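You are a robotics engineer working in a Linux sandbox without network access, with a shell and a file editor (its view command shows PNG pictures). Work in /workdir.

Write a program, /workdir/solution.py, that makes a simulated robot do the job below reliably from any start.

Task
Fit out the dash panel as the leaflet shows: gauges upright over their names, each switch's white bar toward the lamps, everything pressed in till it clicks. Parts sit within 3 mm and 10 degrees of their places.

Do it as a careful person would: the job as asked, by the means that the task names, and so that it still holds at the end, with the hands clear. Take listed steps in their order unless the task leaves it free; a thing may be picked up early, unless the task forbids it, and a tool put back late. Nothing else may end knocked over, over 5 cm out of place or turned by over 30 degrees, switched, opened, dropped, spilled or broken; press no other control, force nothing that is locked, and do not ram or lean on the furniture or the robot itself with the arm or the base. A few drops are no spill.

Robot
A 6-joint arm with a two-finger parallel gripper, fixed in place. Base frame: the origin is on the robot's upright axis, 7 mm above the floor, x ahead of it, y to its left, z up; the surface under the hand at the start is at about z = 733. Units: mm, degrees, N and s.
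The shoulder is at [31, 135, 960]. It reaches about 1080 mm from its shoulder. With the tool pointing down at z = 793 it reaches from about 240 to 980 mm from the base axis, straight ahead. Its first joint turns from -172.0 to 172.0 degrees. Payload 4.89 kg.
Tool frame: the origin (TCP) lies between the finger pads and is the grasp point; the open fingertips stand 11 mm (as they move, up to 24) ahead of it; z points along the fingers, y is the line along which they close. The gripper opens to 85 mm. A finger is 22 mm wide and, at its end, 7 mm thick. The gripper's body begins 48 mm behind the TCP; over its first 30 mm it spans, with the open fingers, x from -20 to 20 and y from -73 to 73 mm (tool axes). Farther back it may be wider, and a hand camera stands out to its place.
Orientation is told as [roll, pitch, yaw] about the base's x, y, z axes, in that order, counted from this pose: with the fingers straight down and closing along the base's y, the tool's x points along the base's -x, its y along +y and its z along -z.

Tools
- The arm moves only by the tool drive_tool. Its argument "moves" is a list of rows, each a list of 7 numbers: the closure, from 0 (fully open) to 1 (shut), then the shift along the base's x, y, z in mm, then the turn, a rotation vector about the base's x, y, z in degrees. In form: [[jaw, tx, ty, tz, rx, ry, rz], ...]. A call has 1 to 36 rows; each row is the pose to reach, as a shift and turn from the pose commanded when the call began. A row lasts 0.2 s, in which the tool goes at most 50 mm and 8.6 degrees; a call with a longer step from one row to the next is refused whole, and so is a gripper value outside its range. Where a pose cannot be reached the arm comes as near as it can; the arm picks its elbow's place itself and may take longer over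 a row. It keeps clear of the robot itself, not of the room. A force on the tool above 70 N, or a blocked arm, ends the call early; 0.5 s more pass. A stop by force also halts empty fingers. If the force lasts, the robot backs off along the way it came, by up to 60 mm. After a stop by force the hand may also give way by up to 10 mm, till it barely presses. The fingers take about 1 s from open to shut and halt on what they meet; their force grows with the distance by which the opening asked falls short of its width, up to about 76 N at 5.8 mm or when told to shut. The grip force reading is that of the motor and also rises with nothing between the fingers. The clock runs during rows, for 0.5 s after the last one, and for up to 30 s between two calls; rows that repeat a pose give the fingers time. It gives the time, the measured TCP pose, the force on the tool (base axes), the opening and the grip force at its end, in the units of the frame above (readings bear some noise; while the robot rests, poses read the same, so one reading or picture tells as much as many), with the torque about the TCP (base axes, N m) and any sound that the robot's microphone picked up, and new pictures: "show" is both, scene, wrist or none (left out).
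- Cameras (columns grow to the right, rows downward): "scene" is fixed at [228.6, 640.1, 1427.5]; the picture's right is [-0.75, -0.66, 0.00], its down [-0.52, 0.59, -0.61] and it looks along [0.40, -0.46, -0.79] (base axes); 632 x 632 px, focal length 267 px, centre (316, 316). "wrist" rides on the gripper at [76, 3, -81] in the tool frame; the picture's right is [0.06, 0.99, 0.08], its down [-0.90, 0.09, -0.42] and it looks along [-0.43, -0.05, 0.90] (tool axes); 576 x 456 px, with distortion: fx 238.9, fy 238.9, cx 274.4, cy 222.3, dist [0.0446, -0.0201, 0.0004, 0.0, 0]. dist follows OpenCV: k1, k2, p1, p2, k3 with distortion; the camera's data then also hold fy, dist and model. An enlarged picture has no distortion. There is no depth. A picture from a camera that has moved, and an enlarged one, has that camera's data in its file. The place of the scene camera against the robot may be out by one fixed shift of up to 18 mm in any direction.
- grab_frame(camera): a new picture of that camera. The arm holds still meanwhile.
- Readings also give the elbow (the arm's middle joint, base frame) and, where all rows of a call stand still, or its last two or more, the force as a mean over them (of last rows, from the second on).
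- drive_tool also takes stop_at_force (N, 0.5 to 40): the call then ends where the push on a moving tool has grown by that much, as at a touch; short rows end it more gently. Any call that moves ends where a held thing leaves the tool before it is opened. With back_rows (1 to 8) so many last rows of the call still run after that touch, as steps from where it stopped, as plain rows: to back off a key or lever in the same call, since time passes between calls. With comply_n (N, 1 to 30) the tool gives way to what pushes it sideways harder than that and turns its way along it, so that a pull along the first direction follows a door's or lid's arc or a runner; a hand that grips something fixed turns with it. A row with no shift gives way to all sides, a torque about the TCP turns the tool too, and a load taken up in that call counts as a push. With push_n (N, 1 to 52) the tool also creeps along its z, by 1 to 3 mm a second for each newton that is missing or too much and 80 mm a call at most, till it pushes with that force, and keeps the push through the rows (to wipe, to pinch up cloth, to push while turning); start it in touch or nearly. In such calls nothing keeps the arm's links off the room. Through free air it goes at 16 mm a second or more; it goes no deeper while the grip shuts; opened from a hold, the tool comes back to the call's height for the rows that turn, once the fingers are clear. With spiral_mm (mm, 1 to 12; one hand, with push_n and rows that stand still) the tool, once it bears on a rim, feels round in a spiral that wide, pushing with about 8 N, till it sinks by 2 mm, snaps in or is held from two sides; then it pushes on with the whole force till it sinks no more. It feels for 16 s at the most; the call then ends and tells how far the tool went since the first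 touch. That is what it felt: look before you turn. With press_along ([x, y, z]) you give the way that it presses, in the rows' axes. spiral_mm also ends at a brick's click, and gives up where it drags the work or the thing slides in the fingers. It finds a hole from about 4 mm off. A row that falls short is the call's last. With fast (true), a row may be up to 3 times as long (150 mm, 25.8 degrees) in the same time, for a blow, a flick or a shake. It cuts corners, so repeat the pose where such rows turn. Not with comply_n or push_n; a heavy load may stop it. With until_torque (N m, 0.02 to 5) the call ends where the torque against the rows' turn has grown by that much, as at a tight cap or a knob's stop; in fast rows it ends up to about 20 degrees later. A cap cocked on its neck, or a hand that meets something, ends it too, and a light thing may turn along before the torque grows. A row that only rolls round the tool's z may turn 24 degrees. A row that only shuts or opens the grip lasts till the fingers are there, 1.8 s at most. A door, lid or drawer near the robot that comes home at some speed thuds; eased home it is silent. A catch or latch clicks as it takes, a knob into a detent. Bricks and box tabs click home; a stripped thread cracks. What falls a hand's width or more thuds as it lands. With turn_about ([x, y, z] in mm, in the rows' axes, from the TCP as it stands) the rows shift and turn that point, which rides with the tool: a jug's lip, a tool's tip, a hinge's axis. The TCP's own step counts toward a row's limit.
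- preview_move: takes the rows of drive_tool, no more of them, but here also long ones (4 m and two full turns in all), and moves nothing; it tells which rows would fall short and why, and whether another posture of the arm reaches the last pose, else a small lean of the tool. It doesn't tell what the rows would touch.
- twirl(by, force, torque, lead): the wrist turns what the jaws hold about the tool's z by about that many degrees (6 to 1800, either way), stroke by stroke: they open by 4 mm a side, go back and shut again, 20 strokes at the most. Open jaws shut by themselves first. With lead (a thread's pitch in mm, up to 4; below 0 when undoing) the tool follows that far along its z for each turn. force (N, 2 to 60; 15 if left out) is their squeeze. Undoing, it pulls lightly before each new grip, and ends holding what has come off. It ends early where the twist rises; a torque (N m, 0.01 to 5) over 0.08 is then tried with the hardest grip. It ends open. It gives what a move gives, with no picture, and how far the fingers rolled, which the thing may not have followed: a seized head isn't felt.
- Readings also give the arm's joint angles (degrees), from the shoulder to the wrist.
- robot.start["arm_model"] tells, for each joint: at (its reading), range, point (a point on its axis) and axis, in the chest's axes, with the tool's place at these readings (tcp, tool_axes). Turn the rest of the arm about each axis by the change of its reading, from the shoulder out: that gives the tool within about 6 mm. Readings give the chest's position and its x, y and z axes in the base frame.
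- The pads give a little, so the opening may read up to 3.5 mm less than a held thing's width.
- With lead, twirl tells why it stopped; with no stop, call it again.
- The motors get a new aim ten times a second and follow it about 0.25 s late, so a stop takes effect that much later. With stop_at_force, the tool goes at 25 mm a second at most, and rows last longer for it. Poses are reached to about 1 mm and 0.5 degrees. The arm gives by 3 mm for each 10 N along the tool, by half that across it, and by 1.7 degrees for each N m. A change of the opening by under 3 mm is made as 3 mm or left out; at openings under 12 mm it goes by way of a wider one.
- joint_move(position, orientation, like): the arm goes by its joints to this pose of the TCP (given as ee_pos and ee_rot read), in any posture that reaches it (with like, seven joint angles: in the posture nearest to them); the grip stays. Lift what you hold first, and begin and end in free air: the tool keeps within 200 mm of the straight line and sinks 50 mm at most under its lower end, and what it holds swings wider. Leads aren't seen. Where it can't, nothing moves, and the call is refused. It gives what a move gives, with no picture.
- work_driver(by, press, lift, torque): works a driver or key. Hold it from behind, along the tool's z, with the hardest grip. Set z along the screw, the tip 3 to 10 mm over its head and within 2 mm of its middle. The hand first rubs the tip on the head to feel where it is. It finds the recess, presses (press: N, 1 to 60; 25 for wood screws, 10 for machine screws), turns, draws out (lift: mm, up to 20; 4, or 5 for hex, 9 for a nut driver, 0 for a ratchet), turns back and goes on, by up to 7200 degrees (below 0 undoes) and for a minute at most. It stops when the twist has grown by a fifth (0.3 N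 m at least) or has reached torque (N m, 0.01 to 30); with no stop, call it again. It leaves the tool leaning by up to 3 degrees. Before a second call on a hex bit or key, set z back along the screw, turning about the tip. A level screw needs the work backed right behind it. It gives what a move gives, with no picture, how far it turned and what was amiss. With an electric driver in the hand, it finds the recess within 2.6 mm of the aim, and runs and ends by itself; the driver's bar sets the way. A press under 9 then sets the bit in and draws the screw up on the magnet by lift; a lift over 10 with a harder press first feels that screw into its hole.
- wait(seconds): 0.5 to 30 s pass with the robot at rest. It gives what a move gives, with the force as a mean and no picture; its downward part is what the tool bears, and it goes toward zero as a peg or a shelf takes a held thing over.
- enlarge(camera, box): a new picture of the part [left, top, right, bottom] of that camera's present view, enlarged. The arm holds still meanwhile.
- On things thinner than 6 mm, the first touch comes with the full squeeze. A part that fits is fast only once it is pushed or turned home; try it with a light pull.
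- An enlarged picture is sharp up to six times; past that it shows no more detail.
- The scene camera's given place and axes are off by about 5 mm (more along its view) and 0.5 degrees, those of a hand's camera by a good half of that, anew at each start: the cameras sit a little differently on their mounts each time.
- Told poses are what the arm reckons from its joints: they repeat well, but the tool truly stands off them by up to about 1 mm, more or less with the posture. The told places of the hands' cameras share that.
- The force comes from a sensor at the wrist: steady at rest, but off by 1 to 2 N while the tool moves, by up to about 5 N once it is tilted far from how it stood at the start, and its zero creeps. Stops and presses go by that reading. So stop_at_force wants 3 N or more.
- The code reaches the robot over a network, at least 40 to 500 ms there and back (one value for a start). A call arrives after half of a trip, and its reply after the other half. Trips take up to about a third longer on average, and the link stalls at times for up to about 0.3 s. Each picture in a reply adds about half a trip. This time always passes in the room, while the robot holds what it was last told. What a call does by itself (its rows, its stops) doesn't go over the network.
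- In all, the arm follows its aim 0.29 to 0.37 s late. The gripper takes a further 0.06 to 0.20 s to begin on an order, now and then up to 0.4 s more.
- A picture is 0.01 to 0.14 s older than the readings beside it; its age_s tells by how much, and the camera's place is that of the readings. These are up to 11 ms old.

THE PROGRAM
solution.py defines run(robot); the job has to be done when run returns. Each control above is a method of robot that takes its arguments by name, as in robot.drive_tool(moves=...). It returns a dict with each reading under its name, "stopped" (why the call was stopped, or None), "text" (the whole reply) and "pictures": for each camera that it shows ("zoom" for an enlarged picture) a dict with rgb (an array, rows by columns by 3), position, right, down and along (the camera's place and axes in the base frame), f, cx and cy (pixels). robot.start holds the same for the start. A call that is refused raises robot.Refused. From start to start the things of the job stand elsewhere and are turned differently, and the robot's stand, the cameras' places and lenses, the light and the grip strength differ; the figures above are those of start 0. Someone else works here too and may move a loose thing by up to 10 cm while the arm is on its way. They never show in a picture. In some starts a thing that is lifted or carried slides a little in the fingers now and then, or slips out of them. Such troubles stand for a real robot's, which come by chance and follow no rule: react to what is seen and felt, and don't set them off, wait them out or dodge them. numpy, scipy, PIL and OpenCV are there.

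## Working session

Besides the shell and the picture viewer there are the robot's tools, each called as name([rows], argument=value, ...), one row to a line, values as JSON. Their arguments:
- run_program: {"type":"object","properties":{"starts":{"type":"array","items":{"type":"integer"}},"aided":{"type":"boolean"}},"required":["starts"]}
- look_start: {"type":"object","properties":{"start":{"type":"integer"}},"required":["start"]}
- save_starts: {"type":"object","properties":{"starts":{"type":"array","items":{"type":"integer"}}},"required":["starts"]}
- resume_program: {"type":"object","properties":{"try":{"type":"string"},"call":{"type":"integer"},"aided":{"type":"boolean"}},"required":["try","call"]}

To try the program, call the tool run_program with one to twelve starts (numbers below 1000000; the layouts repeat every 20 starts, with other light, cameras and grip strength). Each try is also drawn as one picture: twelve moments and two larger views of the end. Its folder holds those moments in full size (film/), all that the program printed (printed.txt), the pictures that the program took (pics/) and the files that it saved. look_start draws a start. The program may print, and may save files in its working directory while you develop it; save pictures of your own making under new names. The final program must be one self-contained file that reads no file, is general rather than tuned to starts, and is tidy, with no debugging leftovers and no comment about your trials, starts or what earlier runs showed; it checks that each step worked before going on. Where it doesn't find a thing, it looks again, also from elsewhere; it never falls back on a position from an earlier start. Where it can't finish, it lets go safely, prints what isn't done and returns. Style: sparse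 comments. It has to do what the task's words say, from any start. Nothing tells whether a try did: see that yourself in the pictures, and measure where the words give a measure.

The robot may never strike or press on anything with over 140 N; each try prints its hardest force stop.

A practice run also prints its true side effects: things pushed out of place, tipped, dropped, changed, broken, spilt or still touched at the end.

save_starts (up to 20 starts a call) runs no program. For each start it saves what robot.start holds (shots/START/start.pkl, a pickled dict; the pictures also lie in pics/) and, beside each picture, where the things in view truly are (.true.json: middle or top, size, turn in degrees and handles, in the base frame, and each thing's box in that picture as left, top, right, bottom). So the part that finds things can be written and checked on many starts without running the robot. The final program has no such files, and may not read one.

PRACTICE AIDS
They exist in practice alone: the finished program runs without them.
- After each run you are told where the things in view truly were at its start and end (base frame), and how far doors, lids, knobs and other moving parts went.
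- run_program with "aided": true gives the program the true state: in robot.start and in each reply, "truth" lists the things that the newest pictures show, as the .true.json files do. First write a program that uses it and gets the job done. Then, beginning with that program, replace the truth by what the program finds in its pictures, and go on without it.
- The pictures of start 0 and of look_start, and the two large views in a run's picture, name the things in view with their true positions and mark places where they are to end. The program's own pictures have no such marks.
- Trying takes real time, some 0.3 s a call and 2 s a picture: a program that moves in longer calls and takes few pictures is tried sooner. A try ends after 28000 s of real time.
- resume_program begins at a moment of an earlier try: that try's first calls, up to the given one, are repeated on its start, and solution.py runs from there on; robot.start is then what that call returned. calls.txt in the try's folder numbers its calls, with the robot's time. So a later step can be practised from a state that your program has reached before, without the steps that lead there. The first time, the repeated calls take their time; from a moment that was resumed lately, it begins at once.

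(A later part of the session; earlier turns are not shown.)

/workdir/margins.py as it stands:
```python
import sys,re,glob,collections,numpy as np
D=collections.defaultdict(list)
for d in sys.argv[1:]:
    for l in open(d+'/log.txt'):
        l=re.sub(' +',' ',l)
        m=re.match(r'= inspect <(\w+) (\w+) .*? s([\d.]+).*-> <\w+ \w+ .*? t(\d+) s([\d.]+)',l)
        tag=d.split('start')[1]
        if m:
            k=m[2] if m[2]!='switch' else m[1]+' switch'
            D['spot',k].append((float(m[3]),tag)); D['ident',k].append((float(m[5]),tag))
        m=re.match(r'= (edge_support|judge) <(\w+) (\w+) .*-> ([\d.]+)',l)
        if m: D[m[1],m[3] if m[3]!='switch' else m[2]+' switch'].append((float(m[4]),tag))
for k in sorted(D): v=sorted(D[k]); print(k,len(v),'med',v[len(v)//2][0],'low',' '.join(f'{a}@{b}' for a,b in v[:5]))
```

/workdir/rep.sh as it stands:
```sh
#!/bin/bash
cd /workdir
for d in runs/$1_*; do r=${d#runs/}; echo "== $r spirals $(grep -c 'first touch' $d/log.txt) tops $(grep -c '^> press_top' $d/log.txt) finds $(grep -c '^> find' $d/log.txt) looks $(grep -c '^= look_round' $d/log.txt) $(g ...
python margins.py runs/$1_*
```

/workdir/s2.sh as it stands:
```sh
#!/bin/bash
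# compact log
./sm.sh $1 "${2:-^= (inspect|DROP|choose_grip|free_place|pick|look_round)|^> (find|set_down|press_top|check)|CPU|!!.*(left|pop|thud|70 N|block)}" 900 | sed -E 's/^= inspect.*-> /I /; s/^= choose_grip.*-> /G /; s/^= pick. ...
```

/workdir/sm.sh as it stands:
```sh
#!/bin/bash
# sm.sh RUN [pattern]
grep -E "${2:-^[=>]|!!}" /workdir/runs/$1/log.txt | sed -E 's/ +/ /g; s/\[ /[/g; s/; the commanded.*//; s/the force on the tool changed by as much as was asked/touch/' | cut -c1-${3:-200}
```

run_program(starts=[35,36,37,38,39,40,41,42,43,44,45,46], aided=true)

```text
start 35: the program ran to its end; ended at 818 s after 388 calls; force stops 0; side effects: none; picture: runs/024_start35/film.png
truly, at the start (base frame, mm): fuel gauge middle [683.0, 604.0, 752.0], turned -49.0 degrees; oil gauge middle [810.0, 481.0, 758.0], turned -147.0 degrees; water gauge middle [866.0, 552.0, 756.0], turned -91.0 degrees; volts gauge middle [731.0, 462.0, 754.0], turned -102.0 degrees; green warning lamp middle [767.0, -130.0, 758.0], turned 2.0 degrees; red warning lamp middle [765.0, -178.0, 758.0], turned 151.0 degrees; blue warning lamp middle [768.0, -81.0, 758.0], turned -36.0 degrees; orange warning lamp middle [764.0, -227.0, 758.0], turned -22.0 degrees; black rocker switch middle [700.0, -38.0, 749.0], turned -83.0 degrees; black rocker switch middle [693.0, -87.0, 749.0], turned -78.0 degrees; red rocker switch middle [684.0, -189.0, 749.0], turned -59.0 degrees; black rocker switch middle [608.0, -31.0, 749.0], turned -10.0 degrees; black rocker switch middle [566.0, -163.0, 749.0], turned -134.0 degrees; cream knob middle [666.0, 443.0, 743.0], turned -106.0 degrees; cream knob middle [601.0, 523.0, 743.0], turned -58.0 degrees
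truly, at the end (base frame, mm): fuel gauge middle [774.0, 311.0, 787.0], turned -89.0 degrees; oil gauge middle [774.0, 235.0, 782.0], turned -90.0 degrees; water gauge middle [773.0, 160.0, 783.0], turned -89.0 degrees; volts gauge middle [773.0, 85.0, 785.0], turned -89.0 degrees; green warning lamp middle [707.0, 279.0, 795.0], turned 52.0 degrees; red warning lamp middle [706.0, 225.0, 795.0], turned -159.0 degrees; blue warning lamp middle [706.0, 171.0, 795.0], turned -19.0 degrees; orange warning lamp middle [706.0, 116.0, 795.0], turned 7.0 degrees; black rocker switch middle [660.0, 243.0, 795.0], turned -90.0 degrees; black rocker switch middle [660.0, 153.0, 795.0], turned -90.0 degrees; red rocker switch middle [660.0, 198.0, 795.0], turned -91.0 degrees; black rocker switch middle [659.0, 109.0, 795.0], turned -90.0 degrees; black rocker switch middle [660.0, 287.0, 795.0], turned -90.0 degrees; cream knob middle [666.0, 60.0, 810.0], turned -126.0 degrees; cream knob middle [667.0, 336.0, 810.0], turned -78.0 degrees; leaflet middle [1003.0, 121.0, 866.0], turned -75.0 degrees
The panel is fitted out and every part clicked.

start 36: the program ran to its end; ended at 864 s after 419 calls; force stops 0; side effects: none; picture: runs/024_start36/film.png
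truly, at the start (base frame, mm): fuel gauge middle [758.0, 506.0, 763.0], turned -63.0 degrees; oil gauge middle [925.0, 332.0, 769.0], turned -95.0 degrees; water gauge middle [743.0, 420.0, 767.0], turned -77.0 degrees; volts gauge middle [876.0, 489.0, 765.0], turned -110.0 degrees; green warning lamp middle [801.0, -175.0, 769.0], turned 151.0 degrees; red warning lamp middle [814.0, -127.0, 769.0], turned -92.0 degrees; blue warning lamp middle [789.0, -223.0, 769.0], turned 176.0 degrees; orange warning lamp middle [776.0, -270.0, 769.0], turned -172.0 degrees; black rocker switch middle [607.0, -31.0, 760.0], turned -73.0 degrees; black rocker switch middle [725.0, -143.0, 760.0], turned -101.0 degrees; red rocker switch middle [575.0, -184.0, 760.0], turned -69.0 degrees; black rocker switch middle [646.0, -135.0, 760.0], turned -61.0 degrees; black rocker switch middle [640.0, -272.0, 760.0], turned -104.0 degrees; cream knob middle [645.0, 407.0, 754.0], turned -94.0 degrees; cream knob middle [592.0, 463.0, 754.0], turned -91.0 degrees
truly, at the end (base frame, mm): fuel gauge middle [821.0, 236.0, 799.0], turned -96.0 degrees; oil gauge middle [812.0, 159.0, 793.0], turned -96.0 degrees; water gauge middle [803.0, 83.0, 795.0], turned -97.0 degrees; volts gauge middle [794.0, 6.0, 797.0], turned -96.0 degrees; green warning lamp middle [749.0, 212.0, 807.0], turned -156.0 degrees; red warning lamp middle [743.0, 156.0, 807.0], turned -78.0 degrees; blue warning lamp middle [737.0, 101.0, 807.0], turned -132.0 degrees; orange warning lamp middle [730.0, 46.0, 807.0], turned -150.0 degrees; black rocker switch middle [682.0, 44.0, 806.0], turned -97.0 degrees; black rocker switch middle [688.0, 89.0, 806.0], turned -97.0 degrees; red rocker switch middle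 [693.0, 134.0, 806.0], turned -96.0 degrees; black rocker switch middle [698.0, 180.0, 806.0], turned -97.0 degrees; black rocker switch middle [703.0, 225.0, 806.0], turned -97.0 degrees; cream knob middle [716.0, 273.0, 822.0], turned -121.0 degrees; cream knob middle [684.0, -6.0, 822.0], turned -128.0 degrees; leaflet middle [1034.0, 26.0, 867.0], turned -74.0 degrees
The panel is fitted out and every part clicked.

start 37: the program ran to its end; ended at 803 s after 395 calls; force stops 0; side effects: none; picture: runs/024_start37/film.png
truly, at the start (base frame, mm): fuel gauge middle [762.0, 529.0, 762.0], turned -98.0 degrees; oil gauge middle [880.0, 270.0, 768.0], turned -134.0 degrees; water gauge middle [883.0, 434.0, 766.0], turned -117.0 degrees; volts gauge middle [696.0, 381.0, 764.0], turned -124.0 degrees; green warning lamp middle [771.0, -152.0, 767.0], turned -175.0 degrees; red warning lamp middle [754.0, -250.0, 767.0], turned 95.0 degrees; blue warning lamp middle [763.0, -201.0, 767.0], turned -160.0 degrees; orange warning lamp middle [746.0, -299.0, 767.0], turned 8.0 degrees; black rocker switch middle [665.0, -135.0, 758.0], turned -60.0 degrees; black rocker switch middle [638.0, -335.0, 758.0], turned -34.0 degrees; red rocker switch middle [681.0, -194.0, 758.0], turned -131.0 degrees; black rocker switch middle [563.0, -99.0, 758.0], turned -36.0 degrees; black rocker switch middle [564.0, -162.0, 758.0], turned -85.0 degrees; cream knob middle [599.0, 391.0, 752.0], turned -60.0 degrees; cream knob middle [624.0, 492.0, 752.0], turned -91.0 degrees; lamp block middle [758.0, -225.0, 751.0], turned -100.0 degrees
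truly, at the end (base frame, mm): fuel gauge middle [793.0, 238.0, 797.0], turned -94.0 degrees; oil gauge middle [786.0, 161.0, 792.0], turned -95.0 degrees; water gauge middle [778.0, 85.0, 794.0], turned -94.0 degrees; volts gauge middle [770.0, 8.0, 796.0], turned -95.0 degrees; green warning lamp middle [722.0, 213.0, 805.0], turned -122.0 degrees; red warning lamp middle [717.0, 157.0, 805.0], turned 148.0 degrees; blue warning lamp middle [711.0, 102.0, 805.0], turned -136.0 degrees; orange warning lamp middle [706.0, 47.0, 805.0], turned 31.0 degrees; black rocker switch middle [662.0, 89.0, 805.0], turned -96.0 degrees; black rocker switch middle [675.0, 225.0, 805.0], turned -95.0 degrees; red rocker switch middle [667.0, 134.0, 805.0], turned -96.0 degrees; black rocker switch middle [658.0, 44.0, 805.0], turned -96.0 degrees; black rocker switch middle [671.0, 180.0, 805.0], turned -96.0 degrees; cream knob middle [660.0, -6.0, 821.0], turned -86.0 degrees; cream knob middle [687.0, 274.0, 821.0], turned -116.0 degrees; leaflet middle [964.0, -21.0, 867.0], turned -105.0 degrees
The panel is fitted out and every part clicked.

start 38: the program ran to its end; ended at 635 s after 376 calls; force stops 0; side effects: none; picture: runs/024_start38/film.png
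truly, at the start (base frame, mm): fuel gauge middle [722.0, 497.0, 750.0], turned -98.0 degrees; oil gauge middle [813.0, 400.0, 756.0], turned -119.0 degrees; water gauge middle [719.0, 384.0, 754.0], turned -93.0 degrees; volts gauge middle [935.0, 515.0, 752.0], turned -103.0 degrees; green warning lamp middle [803.0, -261.0, 756.0], turned -4.0 degrees; red warning lamp middle [820.0, -216.0, 756.0], turned -120.0 degrees; blue warning lamp middle [837.0, -171.0, 756.0], turned 19.0 degrees; orange warning lamp middle [853.0, -125.0, 756.0], turned -49.0 degrees; black rocker switch middle [686.0, -117.0, 747.0], turned -89.0 degrees; black rocker switch middle [655.0, -195.0, 747.0], turned -41.0 degrees; red rocker switch middle [588.0, -140.0, 747.0], turned -71.0 degrees; black rocker switch middle [577.0, -238.0, 747.0], turned -105.0 degrees; black rocker switch middle [589.0, 387.0, 747.0], turned 156.0 degrees; cream knob middle [706.0, -193.0, 741.0], turned -114.0 degrees; cream knob middle [672.0, 471.0, 741.0], turned -114.0 degrees; lamp block middle [828.0, -193.0, 740.0], turned -110.0 degrees
truly, at the end (base frame, mm): fuel gauge middle [819.0, 239.0, 785.0], turned -96.0 degrees; oil gauge middle [812.0, 164.0, 779.0], turned -95.0 degrees; water gauge middle [805.0, 89.0, 781.0], turned -95.0 degrees; volts gauge middle [797.0, 14.0, 783.0], turned -93.0 degrees; green warning lamp middle [750.0, 213.0, 793.0], turned 56.0 degrees; red warning lamp middle [745.0, 160.0, 793.0], turned -59.0 degrees; blue warning lamp middle [739.0, 106.0, 793.0], turned 83.0 degrees; orange warning lamp middle [734.0, 52.0, 793.0], turned -34.0 degrees; black rocker switch middle [691.0, 93.0, 792.0], turned -96.0 degrees; black rocker switch middle [687.0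, 49.0, 792.0], turned -95.0 degrees; red rocker switch middle [696.0, 137.0, 792.0], turned -96.0 degrees; black rocker switch middle [700.0, 181.0, 792.0], turned -96.0 degrees; black rocker switch middle [704.0, 226.0, 792.0], turned -96.0 degrees; cream knob middle [689.0, 0.0, 808.0], turned -90.0 degrees; cream knob middle [716.0, 273.0, 808.0], turned -140.0 degrees; leaflet middle [1010.0, 132.0, 861.0], turned -90.0 degrees
The panel is fitted out and every part clicked.

start 39: the program ran to its end; ended at 918 s after 451 calls; force stops 0; side effects: none; picture: runs/024_start39/film.png
truly, at the start (base frame, mm): fuel gauge middle [590.0, 638.0, 754.0], turned -69.0 degrees; oil gauge middle [622.0, 483.0, 760.0], turned -159.0 degrees; water gauge middle [743.0, 478.0, 758.0], turned -63.0 degrees; volts gauge middle [842.0, 482.0, 756.0], turned -70.0 degrees; green warning lamp middle [793.0, -16.0, 760.0], turned 39.0 degrees; red warning lamp middle [780.0, -109.0, 760.0], turned -129.0 degrees; blue warning lamp middle [787.0, -63.0, 760.0], turned 115.0 degrees; orange warning lamp middle [800.0, 30.0, 760.0], turned 139.0 degrees; black rocker switch middle [712.0, -49.0, 751.0], turned -92.0 degrees; black rocker switch middle [573.0, 33.0, 751.0], turned -81.0 degrees; red rocker switch middle [556.0, -16.0, 751.0], turned 62.0 degrees; black rocker switch middle [638.0, -50.0, 751.0], turned -5.0 degrees; black rocker switch middle [674.0, -94.0, 751.0], turned 119.0 degrees; cream knob middle [487.0, 410.0, 745.0], turned -62.0 degrees; cream knob middle [538.0, 469.0, 745.0], turned -53.0 degrees; lamp block middle [790.0, -39.0, 745.0], turned -98.0 degrees
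truly, at the end (base frame, mm): fuel gauge middle [746.0, 361.0, 788.0], turned -85.0 degrees; oil gauge middle [751.0, 288.0, 783.0], turned -85.0 degrees; water gauge middle [757.0, 215.0, 785.0], turned -85.0 degrees; volts gauge middle [762.0, 142.0, 786.0], turned -85.0 degrees; green warning lamp middle [683.0, 325.0, 796.0], turned 102.0 degrees; red warning lamp middle [687.0, 273.0, 796.0], turned -61.0 degrees; blue warning lamp middle [691.0, 220.0, 796.0], turned 172.0 degrees; orange warning lamp middle [695.0, 168.0, 796.0], turned 154.0 degrees; black rocker switch middle [651.0, 157.0, 795.0], turned -86.0 degrees; black rocker switch middle [648.0, 200.0, 795.0], turned -86.0 degrees; red rocker switch middle [644.0, 243.0, 795.0], turned -86.0 degrees; black rocker switch middle [638.0, 329.0, 795.0], turned -86.0 degrees; black rocker switch middle [641.0, 286.0, 795.0], turned -86.0 degrees; cream knob middle [661.0, 110.0, 810.0], turned -87.0 degrees; cream knob middle [641.0, 377.0, 810.0], turned -71.0 degrees; leaflet middle [979.0, 130.0, 877.0], turned -74.0 degrees
The panel is fitted out and every part clicked.

start 40: the program ran to its end; ended at 736 s after 400 calls; force stops 0; side effects: none; picture: runs/024_start40/film.png
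truly, at the start (base frame, mm): fuel gauge middle [731.0, 651.0, 753.0], turned -59.0 degrees; oil gauge middle [730.0, 525.0, 758.0], turned -132.0 degrees; water gauge middle [653.0, 495.0, 756.0], turned -83.0 degrees; volts gauge middle [644.0, 635.0, 755.0], turned -104.0 degrees; green warning lamp middle [934.0, -80.0, 758.0], turned 153.0 degrees; red warning lamp middle [838.0, 33.0, 758.0], turned -36.0 degrees; blue warning lamp middle [870.0, -5.0, 758.0], turned 79.0 degrees; orange warning lamp middle [902.0, -42.0, 758.0], turned -100.0 degrees; black rocker switch middle [708.0, -8.0, 749.0], turned -77.0 degrees; black rocker switch middle [700.0, -93.0, 749.0], turned -96.0 degrees; red rocker switch middle [621.0, -151.0, 749.0], turned -76.0 degrees; black rocker switch middle [658.0, -21.0, 749.0], turned -95.0 degrees; black rocker switch middle [568.0, 19.0, 749.0], turned -64.0 degrees; cream knob middle [590.0, 489.0, 743.0], turned -39.0 degrees; cream knob middle [522.0, 640.0, 743.0], turned -75.0 degrees
truly, at the end (base frame, mm): fuel gauge middle [764.0, 376.0, 788.0], turned -84.0 degrees; oil gauge middle [770.0, 299.0, 782.0], turned -85.0 degrees; water gauge middle [775.0, 223.0, 784.0], turned -85.0 degrees; volts gauge middle [781.0, 146.0, 786.0], turned -85.0 degrees; green warning lamp middle [699.0, 339.0, 796.0], turned 178.0 degrees; red warning lamp middle [703.0, 284.0, 796.0], turned -22.0 degrees; blue warning lamp middle [707.0, 229.0, 796.0], turned 93.0 degrees; orange warning lamp middle [711.0, 174.0, 796.0], turned -86.0 degrees; black rocker switch middle [661.0, 208.0, 796.0], turned -86.0 degrees; black rocker switch middle [654.0, 298.0, 796.0], turned -85.0 degrees; red rocker switch middle [658.0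, 253.0, 796.0], turned -86.0 degrees; black rocker switch middle [664.0, 162.0, 796.0], turned -86.0 degrees; black rocker switch middle [651.0, 343.0, 796.0], turned -86.0 degrees; cream knob middle [675.0, 114.0, 811.0], turned -86.0 degrees; cream knob middle [655.0, 393.0, 811.0], turned -96.0 degrees; leaflet middle [986.0, 392.0, 874.0], turned -101.0 degrees
The panel is fitted out and every part clicked.

start 41: the program ran to its end; ended at 635 s after 355 calls; force stops 0; side effects: none; picture: runs/024_start41/film.png
truly, at the start (base frame, mm): fuel gauge middle [705.0, 528.0, 767.0], turned -86.0 degrees; oil gauge middle [675.0, 634.0, 773.0], turned -141.0 degrees; water gauge middle [824.0, 636.0, 771.0], turned -53.0 degrees; volts gauge middle [610.0, 520.0, 769.0], turned -116.0 degrees; green warning lamp middle [832.0, -137.0, 773.0], turned 0.0 degrees; red warning lamp middle [775.0, 3.0, 773.0], turned -118.0 degrees; blue warning lamp middle [794.0, -44.0, 773.0], turned -6.0 degrees; orange warning lamp middle [813.0, -91.0, 773.0], turned 34.0 degrees; black rocker switch middle [706.0, -22.0, 763.0], turned -84.0 degrees; black rocker switch middle [713.0, -73.0, 763.0], turned -133.0 degrees; red rocker switch middle [550.0, -68.0, 763.0], turned -53.0 degrees; black rocker switch middle [637.0, -45.0, 763.0], turned 81.0 degrees; black rocker switch middle [691.0, -120.0, 763.0], turned 148.0 degrees; cream knob middle [515.0, 474.0, 757.0], turned -97.0 degrees; cream knob middle [538.0, 611.0, 757.0], turned -103.0 degrees
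truly, at the end (base frame, mm): fuel gauge middle [739.0, 384.0, 803.0], turned -85.0 degrees; oil gauge middle [747.0, 306.0, 797.0], turned -84.0 degrees; water gauge middle [754.0, 228.0, 799.0], turned -85.0 degrees; volts gauge middle [762.0, 150.0, 801.0], turned -84.0 degrees; green warning lamp middle [673.0, 345.0, 811.0], turned 36.0 degrees; red warning lamp middle [678.0, 288.0, 811.0], turned -83.0 degrees; blue warning lamp middle [684.0, 232.0, 811.0], turned 34.0 degrees; orange warning lamp middle [689.0, 176.0, 811.0], turned 64.0 degrees; black rocker switch middle [629.0, 302.0, 811.0], turned -85.0 degrees; black rocker switch middle [642.0, 164.0, 811.0], turned -85.0 degrees; red rocker switch middle [633.0, 256.0, 811.0], turned -85.0 degrees; black rocker switch middle [624.0, 348.0, 811.0], turned -84.0 degrees; black rocker switch middle [637.0, 210.0, 811.0], turned -84.0 degrees; cream knob middle [654.0, 114.0, 827.0], turned -122.0 degrees; cream knob middle [626.0, 399.0, 827.0], turned -127.0 degrees; leaflet middle [943.0, 335.0, 887.0], turned -79.0 degrees
The panel is fitted out and every part clicked.

start 42: the program ran to its end; ended at 778 s after 363 calls; force stops 0; side effects: none; picture: runs/024_start42/film.png
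truly, at the start (base frame, mm): fuel gauge middle [532.0, 410.0, 752.0], turned -85.0 degrees; oil gauge middle [750.0, 511.0, 758.0], turned -104.0 degrees; water gauge middle [662.0, 574.0, 756.0], turned -47.0 degrees; volts gauge middle [864.0, 573.0, 754.0], turned -121.0 degrees; green warning lamp middle [806.0, -218.0, 758.0], turned 138.0 degrees; red warning lamp middle [803.0, -115.0, 758.0], turned -113.0 degrees; blue warning lamp middle [802.0, -64.0, 758.0], turned -108.0 degrees; orange warning lamp middle [805.0, -167.0, 758.0], turned -74.0 degrees; black rocker switch middle [534.0, 36.0, 749.0], turned -107.0 degrees; black rocker switch middle [679.0, -141.0, 749.0], turned -118.0 degrees; red rocker switch middle [690.0, -55.0, 749.0], turned -107.0 degrees; black rocker switch middle [540.0, 492.0, 749.0], turned -146.0 degrees; black rocker switch middle [614.0, 8.0, 749.0], turned -128.0 degrees; cream knob middle [542.0, -51.0, 742.0], turned -93.0 degrees; cream knob middle [653.0, 474.0, 742.0], turned -135.0 degrees; lamp block middle [804.0, -141.0, 742.0], turned -89.0 degrees
truly, at the end (base frame, mm): fuel gauge middle [746.0, 362.0, 790.0], turned -88.0 degrees; oil gauge middle [749.0, 282.0, 783.0], turned -89.0 degrees; water gauge middle [752.0, 202.0, 785.0], turned -88.0 degrees; volts gauge middle [755.0, 121.0, 788.0], turned -87.0 degrees; green warning lamp middle [676.0, 325.0, 798.0], turned -172.0 degrees; red warning lamp middle [679.0, 268.0, 798.0], turned -60.0 degrees; blue warning lamp middle [681.0, 210.0, 798.0], turned -86.0 degrees; orange warning lamp middle [683.0, 153.0, 798.0], turned -53.0 degrees; black rocker switch middle [632.0, 190.0, 797.0], turned -88.0 degrees; black rocker switch middle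 [627.0, 332.0, 797.0], turned -88.0 degrees; red rocker switch middle [630.0, 237.0, 797.0], turned -88.0 degrees; black rocker switch middle [629.0, 285.0, 797.0], turned -88.0 degrees; black rocker switch middle [634.0, 143.0, 797.0], turned -89.0 degrees; cream knob middle [632.0, 383.0, 814.0], turned -71.0 degrees; cream knob middle [643.0, 92.0, 814.0], turned -52.0 degrees; leaflet middle [936.0, 116.0, 863.0], turned -86.0 degrees
The panel is fitted out and every part clicked.

start 43: the program ran to its end; ended at 801 s after 422 calls; force stops 0; side effects: none; picture: runs/024_start43/film.png
truly, at the start (base frame, mm): fuel gauge middle [786.0, 353.0, 766.0], turned -37.0 degrees; oil gauge middle [702.0, 368.0, 772.0], turned -121.0 degrees; water gauge middle [819.0, 439.0, 770.0], turned -86.0 degrees; volts gauge middle [884.0, 534.0, 768.0], turned -154.0 degrees; green warning lamp middle [790.0, -310.0, 772.0], turned 59.0 degrees; red warning lamp middle [789.0, -217.0, 772.0], turned 157.0 degrees; blue warning lamp middle [789.0, -264.0, 772.0], turned -15.0 degrees; orange warning lamp middle [789.0, -170.0, 772.0], turned -133.0 degrees; black rocker switch middle [578.0, -81.0, 763.0], turned -59.0 degrees; black rocker switch middle [578.0, -305.0, 763.0], turned 101.0 degrees; red rocker switch middle [546.0, -140.0, 763.0], turned -114.0 degrees; black rocker switch middle [622.0, -120.0, 763.0], turned -51.0 degrees; black rocker switch middle [703.0, -82.0, 763.0], turned 74.0 degrees; cream knob middle [576.0, 391.0, 757.0], turned -103.0 degrees; cream knob middle [635.0, 383.0, 757.0], turned -73.0 degrees
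truly, at the end (base frame, mm): fuel gauge middle [808.0, 234.0, 800.0], turned -95.0 degrees; oil gauge middle [802.0, 161.0, 795.0], turned -94.0 degrees; water gauge middle [797.0, 88.0, 797.0], turned -94.0 degrees; volts gauge middle [791.0, 15.0, 798.0], turned -92.0 degrees; green warning lamp middle [741.0, 208.0, 808.0], turned 106.0 degrees; red warning lamp middle [737.0, 155.0, 808.0], turned -154.0 degrees; blue warning lamp middle [733.0, 103.0, 808.0], turned 10.0 degrees; orange warning lamp middle [729.0, 51.0, 808.0], turned -118.0 degrees; black rocker switch middle [687.0, 90.0, 807.0], turned -94.0 degrees; black rocker switch middle [697.0, 219.0, 807.0], turned -94.0 degrees; red rocker switch middle [690.0, 133.0, 807.0], turned -94.0 degrees; black rocker switch middle [694.0, 176.0, 807.0], turned -94.0 degrees; black rocker switch middle [684.0, 47.0, 807.0], turned -94.0 degrees; cream knob middle [687.0, -1.0, 822.0], turned -127.0 degrees; cream knob middle [707.0, 265.0, 822.0], turned -97.0 degrees; leaflet middle [1018.0, 139.0, 874.0], turned -82.0 degrees
The panel is fitted out and every part clicked.

start 44: the program ran to its end; ended at 1017 s after 458 calls; force stops 0; side effects: none; picture: runs/024_start44/film.png
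truly, at the start (base frame, mm): fuel gauge middle [727.0, 601.0, 763.0], turned -27.0 degrees; oil gauge middle [783.0, 498.0, 770.0], turned -117.0 degrees; water gauge middle [671.0, 466.0, 767.0], turned -73.0 degrees; volts gauge middle [906.0, 478.0, 765.0], turned -104.0 degrees; green warning lamp middle [816.0, -62.0, 769.0], turned 127.0 degrees; red warning lamp middle [764.0, -216.0, 769.0], turned -130.0 degrees; blue warning lamp middle [781.0, -164.0, 769.0], turned -114.0 degrees; orange warning lamp middle [799.0, -113.0, 769.0], turned 146.0 degrees; black rocker switch middle [611.0, -210.0, 759.0], turned -31.0 degrees; black rocker switch middle [552.0, 581.0, 759.0], turned 180.0 degrees; red rocker switch middle [613.0, -83.0, 759.0], turned -83.0 degrees; black rocker switch middle [554.0, 40.0, 759.0], turned -84.0 degrees; black rocker switch middle [548.0, 486.0, 759.0], turned -72.0 degrees; cream knob middle [709.0, -65.0, 753.0], turned -95.0 degrees; cream knob middle [668.0, -124.0, 753.0], turned -71.0 degrees; lamp block middle [790.0, -139.0, 752.0], turned -109.0 degrees
truly, at the end (base frame, mm): fuel gauge middle [780.0, 348.0, 802.0], turned -90.0 degrees; oil gauge middle [781.0, 264.0, 796.0], turned -90.0 degrees; water gauge middle [781.0, 180.0, 798.0], turned -90.0 degrees; volts gauge middle [782.0, 96.0, 800.0], turned -89.0 degrees; green warning lamp middle [706.0, 312.0, 811.0], turned 109.0 degrees; red warning lamp middle [706.0, 252.0, 811.0], turned -68.0 degrees; blue warning lamp middle [707.0, 191.0, 811.0], turned -44.0 degrees; orange warning lamp middle [707.0, 131.0, 811.0], turned 166.0 degrees; black rocker switch middle [654.0, 320.0, 810.0], turned -89.0 degrees; black rocker switch middle [654.0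, 271.0, 810.0], turned -90.0 degrees; red rocker switch middle [655.0, 221.0, 810.0], turned -90.0 degrees; black rocker switch middle [655.0, 122.0, 810.0], turned -90.0 degrees; black rocker switch middle [655.0, 171.0, 810.0], turned -90.0 degrees; cream knob middle [663.0, 68.0, 827.0], turned -91.0 degrees; cream knob middle [661.0, 374.0, 827.0], turned -51.0 degrees; leaflet middle [1008.0, 194.0, 867.0], turned -73.0 degrees
The panel is fitted out and every part clicked.

start 45: the program ran to its end; ended at 756 s after 414 calls; force stops 0; side effects: none; picture: runs/024_start45/film.png
truly, at the start (base frame, mm): fuel gauge middle [872.0, 548.0, 751.0], turned -34.0 degrees; oil gauge middle [681.0, 419.0, 757.0], turned -139.0 degrees; water gauge middle [706.0, 563.0, 755.0], turned -125.0 degrees; volts gauge middle [791.0, 430.0, 753.0], turned -114.0 degrees; green warning lamp middle [844.0, -246.0, 757.0], turned -132.0 degrees; red warning lamp middle [858.0, -198.0, 757.0], turned -56.0 degrees; blue warning lamp middle [886.0, -102.0, 757.0], turned -173.0 degrees; orange warning lamp middle [872.0, -150.0, 757.0], turned -60.0 degrees; black rocker switch middle [659.0, -188.0, 747.0], turned 114.0 degrees; black rocker switch middle [734.0, -201.0, 747.0], turned -109.0 degrees; red rocker switch middle [784.0, -127.0, 747.0], turned 92.0 degrees; black rocker switch middle [724.0, -116.0, 747.0], turned -40.0 degrees; black rocker switch middle [597.0, -76.0, 747.0], turned -129.0 degrees; cream knob middle [587.0, 340.0, 741.0], turned -136.0 degrees; cream knob middle [610.0, 559.0, 741.0], turned -84.0 degrees
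truly, at the end (base frame, mm): fuel gauge middle [805.0, 275.0, 787.0], turned -92.0 degrees; oil gauge middle [801.0, 197.0, 781.0], turned -93.0 degrees; water gauge middle [796.0, 119.0, 783.0], turned -90.0 degrees; volts gauge middle [792.0, 41.0, 785.0], turned -92.0 degrees; green warning lamp middle [734.0, 246.0, 795.0], turned -74.0 degrees; red warning lamp middle [731.0, 190.0, 795.0], turned 1.0 degrees; blue warning lamp middle [728.0, 134.0, 795.0], turned -118.0 degrees; orange warning lamp middle [725.0, 78.0, 795.0], turned -42.0 degrees; black rocker switch middle [679.0, 118.0, 795.0], turned -93.0 degrees; black rocker switch middle [684.0, 210.0, 795.0], turned -93.0 degrees; red rocker switch middle [681.0, 164.0, 795.0], turned -93.0 degrees; black rocker switch middle [677.0, 72.0, 795.0], turned -93.0 degrees; black rocker switch middle [686.0, 256.0, 795.0], turned -93.0 degrees; cream knob middle [681.0, 22.0, 810.0], turned -158.0 degrees; cream knob middle [696.0, 306.0, 810.0], turned -104.0 degrees; leaflet middle [993.0, 266.0, 855.0], turned -85.0 degrees
The panel is fitted out and every part clicked.

start 46: the program ran to its end; ended at 776 s after 400 calls; force stops 0; side effects: none; picture: runs/024_start46/film.png
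truly, at the start (base frame, mm): fuel gauge middle [897.0, 478.0, 752.0], turned -82.0 degrees; oil gauge middle [854.0, 347.0, 758.0], turned -131.0 degrees; water gauge middle [772.0, 475.0, 756.0], turned -118.0 degrees; volts gauge middle [744.0, 374.0, 754.0], turned -138.0 degrees; green warning lamp middle [775.0, -234.0, 758.0], turned -151.0 degrees; red warning lamp middle [766.0, -283.0, 758.0], turned -89.0 degrees; blue warning lamp middle [784.0, -184.0, 758.0], turned 146.0 degrees; orange warning lamp middle [792.0, -135.0, 758.0], turned 34.0 degrees; black rocker switch middle [676.0, -177.0, 749.0], turned -84.0 degrees; black rocker switch middle [706.0, -239.0, 749.0], turned -120.0 degrees; red rocker switch middle [587.0, -311.0, 749.0], turned -106.0 degrees; black rocker switch middle [624.0, -130.0, 749.0], turned -85.0 degrees; black rocker switch middle [565.0, -71.0, 749.0], turned -81.0 degrees; cream knob middle [617.0, 433.0, 743.0], turned -90.0 degrees; cream knob middle [697.0, 410.0, 743.0], turned -97.0 degrees
truly, at the end (base frame, mm): fuel gauge middle [799.0, 235.0, 789.0], turned -92.0 degrees; oil gauge middle [792.0, 158.0, 783.0], turned -95.0 degrees; water gauge middle [785.0, 80.0, 785.0], turned -95.0 degrees; volts gauge middle [778.0, 2.0, 787.0], turned -95.0 degrees; green warning lamp middle [728.0, 209.0, 797.0], turned -96.0 degrees; red warning lamp middle [723.0, 153.0, 797.0], turned -65.0 degrees; blue warning lamp middle [717.0, 97.0, 797.0], turned -160.0 degrees; orange warning lamp middle [712.0, 41.0, 797.0], turned 50.0 degrees; black rocker switch middle [668.0, 84.0, 796.0], turned -95.0 degrees; black rocker switch middle [664.0, 38.0, 796.0], turned -95.0 degrees; red rocker switch middle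 [672.0, 130.0, 796.0], turned -95.0 degrees; black rocker switch middle [676.0, 175.0, 796.0], turned -95.0 degrees; black rocker switch middle [681.0, 221.0, 796.0], turned -95.0 degrees; cream knob middle [666.0, -13.0, 812.0], turned -115.0 degrees; cream knob middle [692.0, 270.0, 812.0], turned -122.0 degrees; leaflet middle [1013.0, 10.0, 869.0], turned -106.0 degrees
The panel is fitted out and every part clicked.
```

```bash
cd /workdir && ./rep.sh 024
```

```text
== 024_start35 spirals 4 tops 5 finds 16 looks 20 CPU 86
      1 #61 heard: pop
      1 P False
== 024_start36 spirals 6 tops 6 finds 16 looks 20 CPU 81
      1 P False
== 024_start37 spirals 2 tops 6 finds 15 looks 19 CPU 78
== 024_start38 spirals 2 tops 3 finds 15 looks 19 CPU 74
== 024_start39 spirals 8 tops 7 finds 17 looks 21 CPU 90
      1 #289 stopped in row 21: the held thing left the tool
      1 > set_down 
== 024_start40 spirals 3 tops 6 finds 15 looks 19 CPU 75
== 024_start41 spirals 2 tops 2 finds 15 looks 19 CPU 75
== 024_start42 spirals 1 tops 2 finds 15 looks 19 CPU 74
== 024_start43 spirals 1 tops 4 finds 17 looks 21 CPU 94
      1 P False
      1 #248 stopped in row 6: the held thing left the tool
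== 024_start44 spirals 4 tops 10 finds 15 looks 19 CPU 87
== 024_start45 spirals 1 tops 5 finds 15 looks 22 CPU 101
      4 I None
== 024_start46 spirals 2 tops 5 finds 16 looks 20 CPU 84
      1 P False
('edge_support', 'black switch') 50 med 0.87 low 0.03@46 0.74@42 0.75@35 0.76@35 0.76@43
('edge_support', 'gauge') 50 med 0.81 low 0.0@35 0.01@43 0.69@37 0.73@39 0.74@39
('edge_support', 'knob') 24 med 0.95 low 0.87@44 0.88@45 0.89@40 0.9@44 0.92@40
('edge_support', 'lamp') 48 med 0.85 low 0.76@44 0.77@44 0.79@42 0.79@45 0.8@41
('edge_support', 'red switch') 15 med 0.89 low 0.01@36 0.85@36 0.86@39 0.87@39 0.87@43
('ident', 'black switch') 50 med 0.75 low 0.68@42 0.69@41 0.69@42 0.69@44 0.7@35
('ident', 'gauge') 50 med 0.75 low 0.69@39 0.69@39 0.7@35 0.7@46 0.7@46
('ident', 'knob') 24 med 0.78 low 0.57@40 0.57@40 0.72@44 0.73@36 0.73@37
('ident', 'lamp') 48 med 0.8 low 0.49@43 0.69@44 0.75@36 0.75@38 0.76@41
('ident', 'red switch') 15 med 0.81 low 0.73@43 0.78@39 0.78@45 0.79@42 0.79@44
('judge', 'black switch') 48 med 0.57 low 0.37@36 0.38@43 0.43@36 0.43@46 0.45@35
('judge', 'gauge') 96 med 0.78 low 0.67@40 0.68@40 0.7@44 0.7@44 0.72@46
('judge', 'knob') 31 med 0.58 low 0.1@37 0.1@38 0.1@40 0.1@44 0.2@41
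('judge', 'lamp') 96 med 0.84 low 0.68@37 0.69@37 0.69@41 0.7@36 0.7@37
('judge', 'red switch') 12 med 0.94 low 0.78@38 0.84@43 0.92@39 0.93@35 0.93@41
('spot', 'black switch') 50 med 0.53 low 0.36@36 0.38@36 0.42@36 0.45@46 0.45@46
('spot', 'gauge') 50 med 0.71 low 0.39@35 0.57@37 0.64@40 0.65@46 0.66@35
('spot', 'knob') 24 med 0.42 low 0.18@44 0.33@45 0.34@40 0.36@40 0.36@44
('spot', 'lamp') 48 med 0.41 low 0.3@43 0.31@40 0.32@43 0.33@40 0.35@41
('spot', 'red switch') 15 med 0.56 low 0.49@41 0.49@43 0.5@36 0.5@39 0.52@44
```

View /workdir/runs/024_start44/film.png

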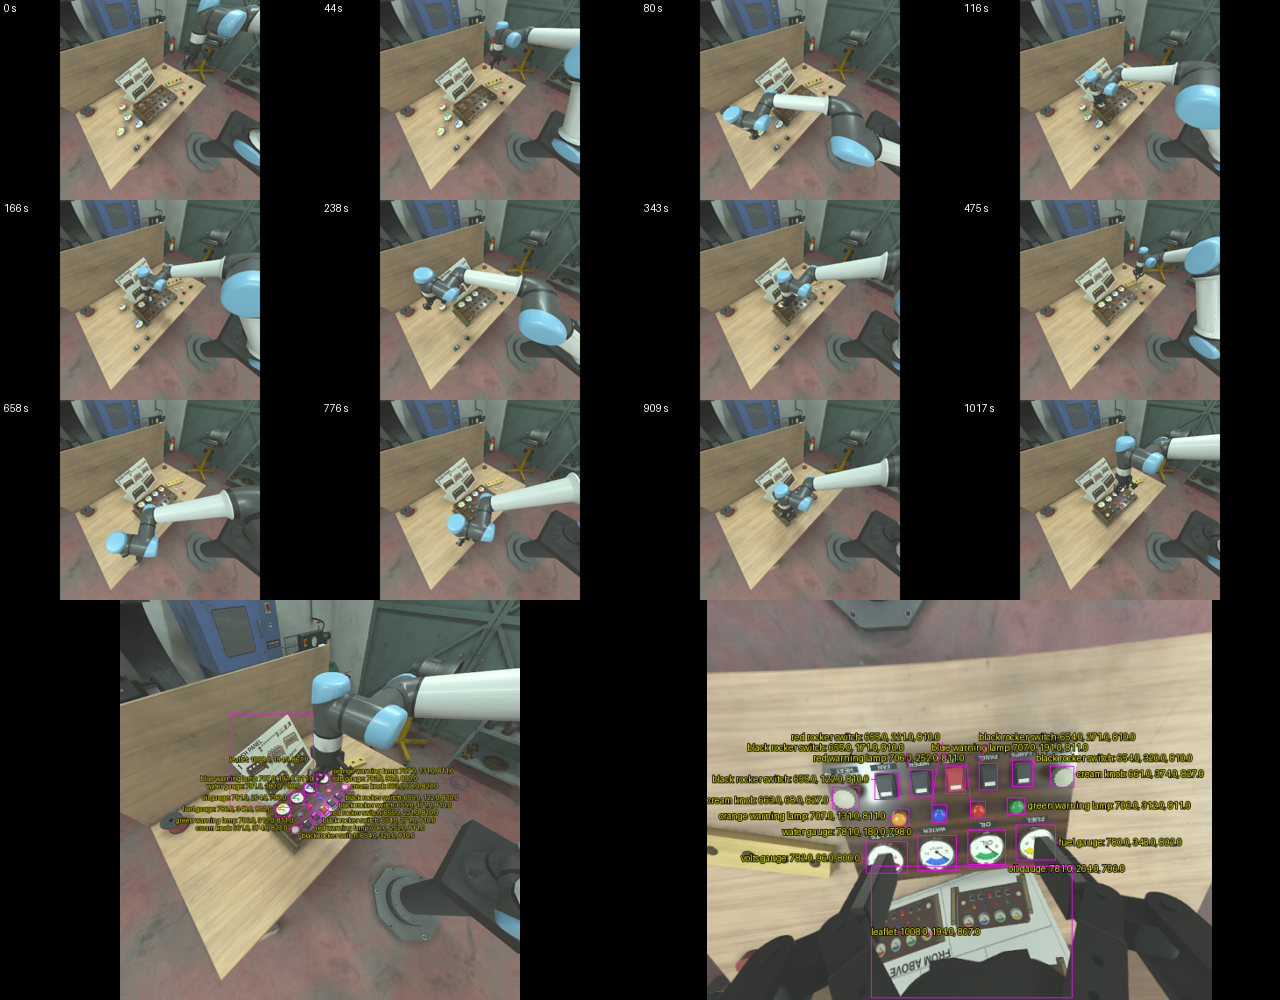

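```bash
cd /workdir && cat s2.sh; ./s2.sh 024_start45 '^= (inspect|look_round|identify)|^> (find|check|press_top)|^= judge <cream' 230 | tail -60
```

```text
#!/bin/bash
# compact log
./sm.sh $1 "${2:-^= (inspect|DROP|choose_grip|free_place|pick|look_round)|^> (find|set_down|press_top|check)|CPU|!!.*(left|pop|thud|70 N|block)}" 900 | sed -E 's/^= inspect.*-> /I /; s/^= choose_grip.*-> /G /; s/^= pick.*-> /P /; s/^= look_round [a-z ]*->/L/; s/^= edge_support (<[a-z ]*).*(err[^>]*)> ->/E \1 \2/; s/^= follow_slide <([a-z ]*) (\[[^]]*\] y[-0-9]* t[0-9]*).*-> <[a-z ]*/F \1 \2 -> /; s/^ # ([0-9]*)[^!]*!!/#\1 /; s/<[a-z]* [a-z]* \[/</g; s/([0-9]{3})\.[0-9]?/\1/g' | cut -c1-${3:-170}
I <843 -247 756] y0 t0 s0.81 | err [-0.6 -1.8 -0.7] y-132 t0>
> press_top <734 244 794] y-93 t0 s0.00
> find red lamp
L []
L [<858 -200 756] y0 t0 s0.40 | err [0.7 -2.4 -0.7] y-56 t0>]
= identify <858 -200 756] y0 t0 s0.40 | err [0.7 -2.4 -0.7] y-56 t0> -> <857 -199 756] y0 t0 s0.79 | err [-0.5 -1.2 -0.7] y-56 t0>
I <857 -199 756] y0 t0 s0.79 | err [-0.5 -1.2 -0.7] y-56 t0>
> find blue lamp
L [<886 -104 756] y0 t0 s0.52 | err [0.8 -2. -0.7] y-173 t0>]
= identify <886 -104 756] y0 t0 s0.52 | err [0.8 -2. -0.7] y-173 t0> -> <885 -103 756] y0 t0 s0.80 | err [-0.1 -1.3 -0.7] y-173 t0>
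I <885 -103 756] y0 t0 s0.80 | err [-0.1 -1.3 -0.7] y-173 t0>
> find orange lamp
L [<872 -151 756] y0 t0 s0.40 | err [0.2 -1.6 -0.7] y-60 t0>]
= identify <872 -151 756] y0 t0 s0.40 | err [0.2 -1.6 -0.7] y-60 t0> -> <871 -151 756] y0 t0 s0.84 | err [-0.6 -1.4 -0.7] y-60 t0>
I <871 -151 756] y0 t0 s0.84 | err [-0.6 -1.4 -0.7] y-60 t0>
> check [<804 274 786] y-93 t0 s0.00
> find black switch
L [<723 -116 746] y-45 t0 s0.58 | err [-0.4 -0.2 -0.4] y-40 t0>, <597 -77.4 746] y-135 t0 s0.51 | err [0.3 -1.4 -0.4] y-129 t0>, <659 -189 746] y120 t0 s0.49 | err [0.7 -1.1 -0.4] y114 t0>]
= identify <597 -77.4 746] y-135 t0 s0.51 | err [0.3 -1.4 -0.4] y-129 t0> -> <597 -76.6 746] y-129 t0 s0.76 | err [0.1 -0.6 -0.4] y-129 t0>
I <597 -76.6 746] y-129 t0 s0.76 | err [0.1 -0.6 -0.4] y-129 t0>
> find black switch
L [<723 -116 746] y-45 t0 s0.64 | err [-0.2 -0.7 -0.4] y-40 t0>, <734 -202 746] y-105 t0 s0.58 | err [0.3 -1.2 -0.4] y-109 t0>, <658 -188 746] y120 t0 s0.56 | err [-0.6 -0. -0.4] y114 t0>]
= identify <734 -202 746] y-105 t0 s0.58 | err [0.3 -1.2 -0.4] y-109 t0> -> <734 -201 746] y-109 t0 s0.70 | err [0. -0.7 -0.4] y-109 t0>
I <734 -201 746] y-109 t0 s0.70 | err [0. -0.7 -0.4] y-109 t0>
> find red switch
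L [<783 -128 746] y90 t0 s0.60 | err [-0.5 -1.7 -0.4] y92 t0>]
= identify <783 -128 746] y90 t0 s0.60 | err [-0.5 -1.7 -0.4] y92 t0> -> <783 -128 746] y92 t0 s0.78 | err [-0.2 -1.4 -0.4] y92 t0>
I <783 -128 746] y92 t0 s0.78 | err [-0.2 -1.4 -0.4] y92 t0>
> find black switch
L [<723 -115 746] y-45 t0 s0.56 | err [-0.4 0.2 -0.4] y-40 t0>, <659 -188 746] y120 t0 s0.51 | err [0.4 -0.3 -0.4] y114 t0>]
= identify <659 -188 746] y120 t0 s0.51 | err [0.4 -0.3 -0.4] y114 t0> -> <658 -188 746] y114 t0 s0.78 | err [-0.2 -0.6 -0.4] y114 t0>
I <658 -188 746] y114 t0 s0.78 | err [-0.2 -0.6 -0.4] y114 t0>
> find black switch
L [<724 -117 746] y-45 t0 s0.53 | err [0.2 -1.3 -0.4] y-40 t0>]
= identify <724 -117 746] y-45 t0 s0.53 | err [0.2 -1.3 -0.4] y-40 t0> -> <723 -116 746] y-40 t0 s0.73 | err [-0.2 -0.2 -0.4] y-40 t0>
I <723 -116 746] y-40 t0 s0.73 | err [-0.2 -0.2 -0.4] y-40 t0>
> press_top <676 71.3 793] y-93 t0 s0.00
> find cream knob
L [<610 558 740] y0 t0 s0.47 | err [0.8 -0.3 -0.8] y-84 t0>]
= identify <610 558 740] y0 t0 s0.47 | err [0.8 -0.3 -0.8] y-84 t0> -> <610 558 740] y0 t0 s0.89 | err [0.5 -0.5 -0.8] y-84 t0>
I <610 558 740] y0 t0 s0.89 | err [0.5 -0.5 -0.8] y-84 t0>
> find cream knob
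L [<706 50.1 808] y-75 t58 s0.23 | err [10.3 -255 -1.3] y-104 t0>, <736 38.3 808] y0 t84 s0.20 | err [40.9 -267 -1.2] y-104 t0>]
= identify <736 38.3 808] y0 t84 s0.20 | err [40.9 -267 -1.2] y-104 t0> -> <758 43. 777 ] y15 t59 s0.09 | err [62.4 -263 -33. ] y-104 t0>
I None
= identify <706 50.1 808] y-75 t58 s0.23 | err [10.3 -255 -1.3] y-104 t0> -> <690 46.7 840] y45 t85 s0.03 | err [-5.5 -259 30.9] y-104 t0>
I None
L [<505 -222 742] y180 t84 s0.15 | err [-190 -528 -67.4] y-104 t0>, <510 -128 742] y180 t84 s0.14 | err [-76.5 -468 1.6] y-136 t0>]
= identify <510 -128 742] y180 t84 s0.14 | err [-76.5 -468 1.6] y-136 t0> -> <498 -127 742] y-6 t88 s0.03 | err [-88.7 -467 1.5] y-136 t0>
I None
= identify <505 -222 742] y180 t84 s0.15 | err [-190 -528 -67.4] y-104 t0> -> <488 -214 762] y-2 t77 s0.04 | err [-207 -520 -47.3] y-104 t0>
I None
L [<587 337 740] y0 t0 s0.33 | err [0.8 -2.3 -0.8] y-136 t0>]
= identify <587 337 740] y0 t0 s0.33 | err [0.8 -2.3 -0.8] y-136 t0> -> <587 338 740] y0 t0 s0.87 | err [0.1 -1.2 -0.8] y-136 t0>
I <587 338 740] y0 t0 s0.87 | err [0.1 -1.2 -0.8] y-136 t0>
> press_top <680 20.9 809] y-93 t0 s0.00
> check [<804 274 786] y-93 t0 s0.00
= judge <696 305 809] y-93 t0 s0.00 | err [0.1 -0.5 -0.6] y-104 t0> -> 0.20
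= judge <680 20.5 809] y-93 t0 s0.00 | err [-0.1 -1.5 -0.6] y-158 t0> -> 0.55
= judge <695 305 809] y-93 t0 s0.00 | err [-0.1 -0.8 -0.6] y-104 t0> -> 0.86
```

```bash
cd /workdir && grep -n -B14 -A14 'heard: pop' runs/024_start35/log.txt | cut -c1-200
```

```text
76-  # pic 19 close_up<close_up<pick
77-= edge_support  <green gauge [808.5 481.8 757.4] y-147 t0 s0.70 | err [-1.5  0.8 -0.6] y-147 t0> -> 0.75
78-  # 52 120.5 move<pick [808.5, 482.0, 816.0] [0.0, -0.4, -6.7] F [0.0, 0.0, 0.2] g 69.9 0.1
79-  # 53 122.8 move<pick [808.1, 482.0, 793.6] [0.1, 0.2, -6.7] F [0.1, 0.6, 0.7] g 69.9 0.1
80-  # 54 125.0 set_gap<pick [808.1, 482.1, 793.9] [0.1, 0.1, -7.0] F [0.02, 0.29, 0.64] g 56.1 82.4
81-  # 55 126.7 move<pick [808.7, 481.3, 807.1] [0.1, 0.2, -7.0] F [0.0, 0.2, -3.1] g 56.1 82.0
82-= pick  <green gauge [809.  481.  757.4] y-147 t0 s0.70 | err [-1.   0.  -0.6] y-147 t0> Pose([809.  481.  793.6] y-7 l0) -> True
83-> insert  <green gauge [773.4 236.  780.8] y-90 t0 s0.00
84-  # 56 131.7 move<carry<insert [772.7, 235.7, 868.9] [-0.3, 0.2, 49.9] F [-0.1, 0.7, -2.1] g 56.1 81.9
85-  # pic 20 close_up<close_up<carry<insert
86-= follow_slide  <green gauge [773.  236.  832.4] y-90 t0 s0.70 | err [-1.   0.  -0.6] y-90 t0> 49.90 -> <green gauge [773.  236.  832.4] y-90 t0 s0.70 | err [-1.   0.  -0.6] y-90 t0>
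87-  # 58 134.8 shift<insert<handle [773.0, 235.3, 855.5] [-0.2, -0.1, 49.9] F [0.2, -0.1, -2.1] g 56.1 82.1 !!stopped in row 8: the force on the tool changed by as much as was asked; the commanded po
88-  # 59 139.9 insert<handle [772.2, 234.9, 815.9] [-0.2, 0.0, 49.4] F [-0.92, -0.35, 1.95] g 56.1 85.1 !!the tool went since the first touch: [-0.6, -0.4, -2.0] !!heard: snap !!stopped in row 22: it
89-  # 60 141.1 shift<insert<handle [772.2, 235.0, 815.9] [-0.1, 0.0, 49.6] F [-1.49, 0.32, 0.2] g 56.1 84.9
90:  # 61 143.7 set_gap<let_go<insert [772.3, 235.0, 815.9] [0.1, 0.0, 49.6] F [-0.09, 0.35, -0.13] g 64.5 0.1 !!heard: pop
91-  # 62 145.4 shift<let_go<insert [772.5, 234.9, 856.1] [0.1, -0.1, 49.6] F [-0.2, 0.1, -0.5] g 64.5 0.1
92-> press_top  <green gauge [773.4 236.  780.8] y-90 t0 s0.00
93-  # 63 147.8 move<press_top<insert [773.6, 235.2, 854.5] [-0.1, 0.2, -0.2] F [-0.7, -0.2, 0.1] g 0.0 70.0
94-  # 64 149.3 set_gap<press_top<insert [773.6, 235.2, 854.6] [-0.1, 0.2, -0.2] F [-0.51, -0.14, -0.12] g 0.0 69.3
95-  # 65 152.3 shift<press_top<insert [772.7, 235.9, 830.5] [-0.1, 0.3, -0.2] F [0.1, 0.2, 0.1] g 0.0 69.4 !!heard: snap !!stopped in row 11: the force on the tool changed by as much as was asked; th
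96-  # 66 154.0 shift<press_top<insert [773.0, 236.1, 855.9] [-0.1, 0.2, -0.2] F [-0.1, 0.3, -0.4] g 0.0 69.6
97-STATE 66
98-> find  blue gauge
99-  # 67 157.1 move<travel<find [811.6, 577.7, 925.9] [0.0, -20.1, 32.5] F [0.8, 0.1, 0.0] g 85.2 0.1
100-  # pic 21 picture<look_round<find
101-= look_round  blue gauge -> [<blue gauge [864.1 552.6 755.5] y-90 t0 s0.67 | err [-1.9  0.6 -0.5] y-91 t0>]
102-  # pic 22 close_up<close_up<inspect<find
103-  # 70 161.3 move<travel<inspect [865.6, 493.3, 926.1] [0.1, -20.2, 32.5] F [0.9, 0.9, -0.1] g 85.2 0.0
104-  # pic 23 close_up<close_up<inspect<find
```

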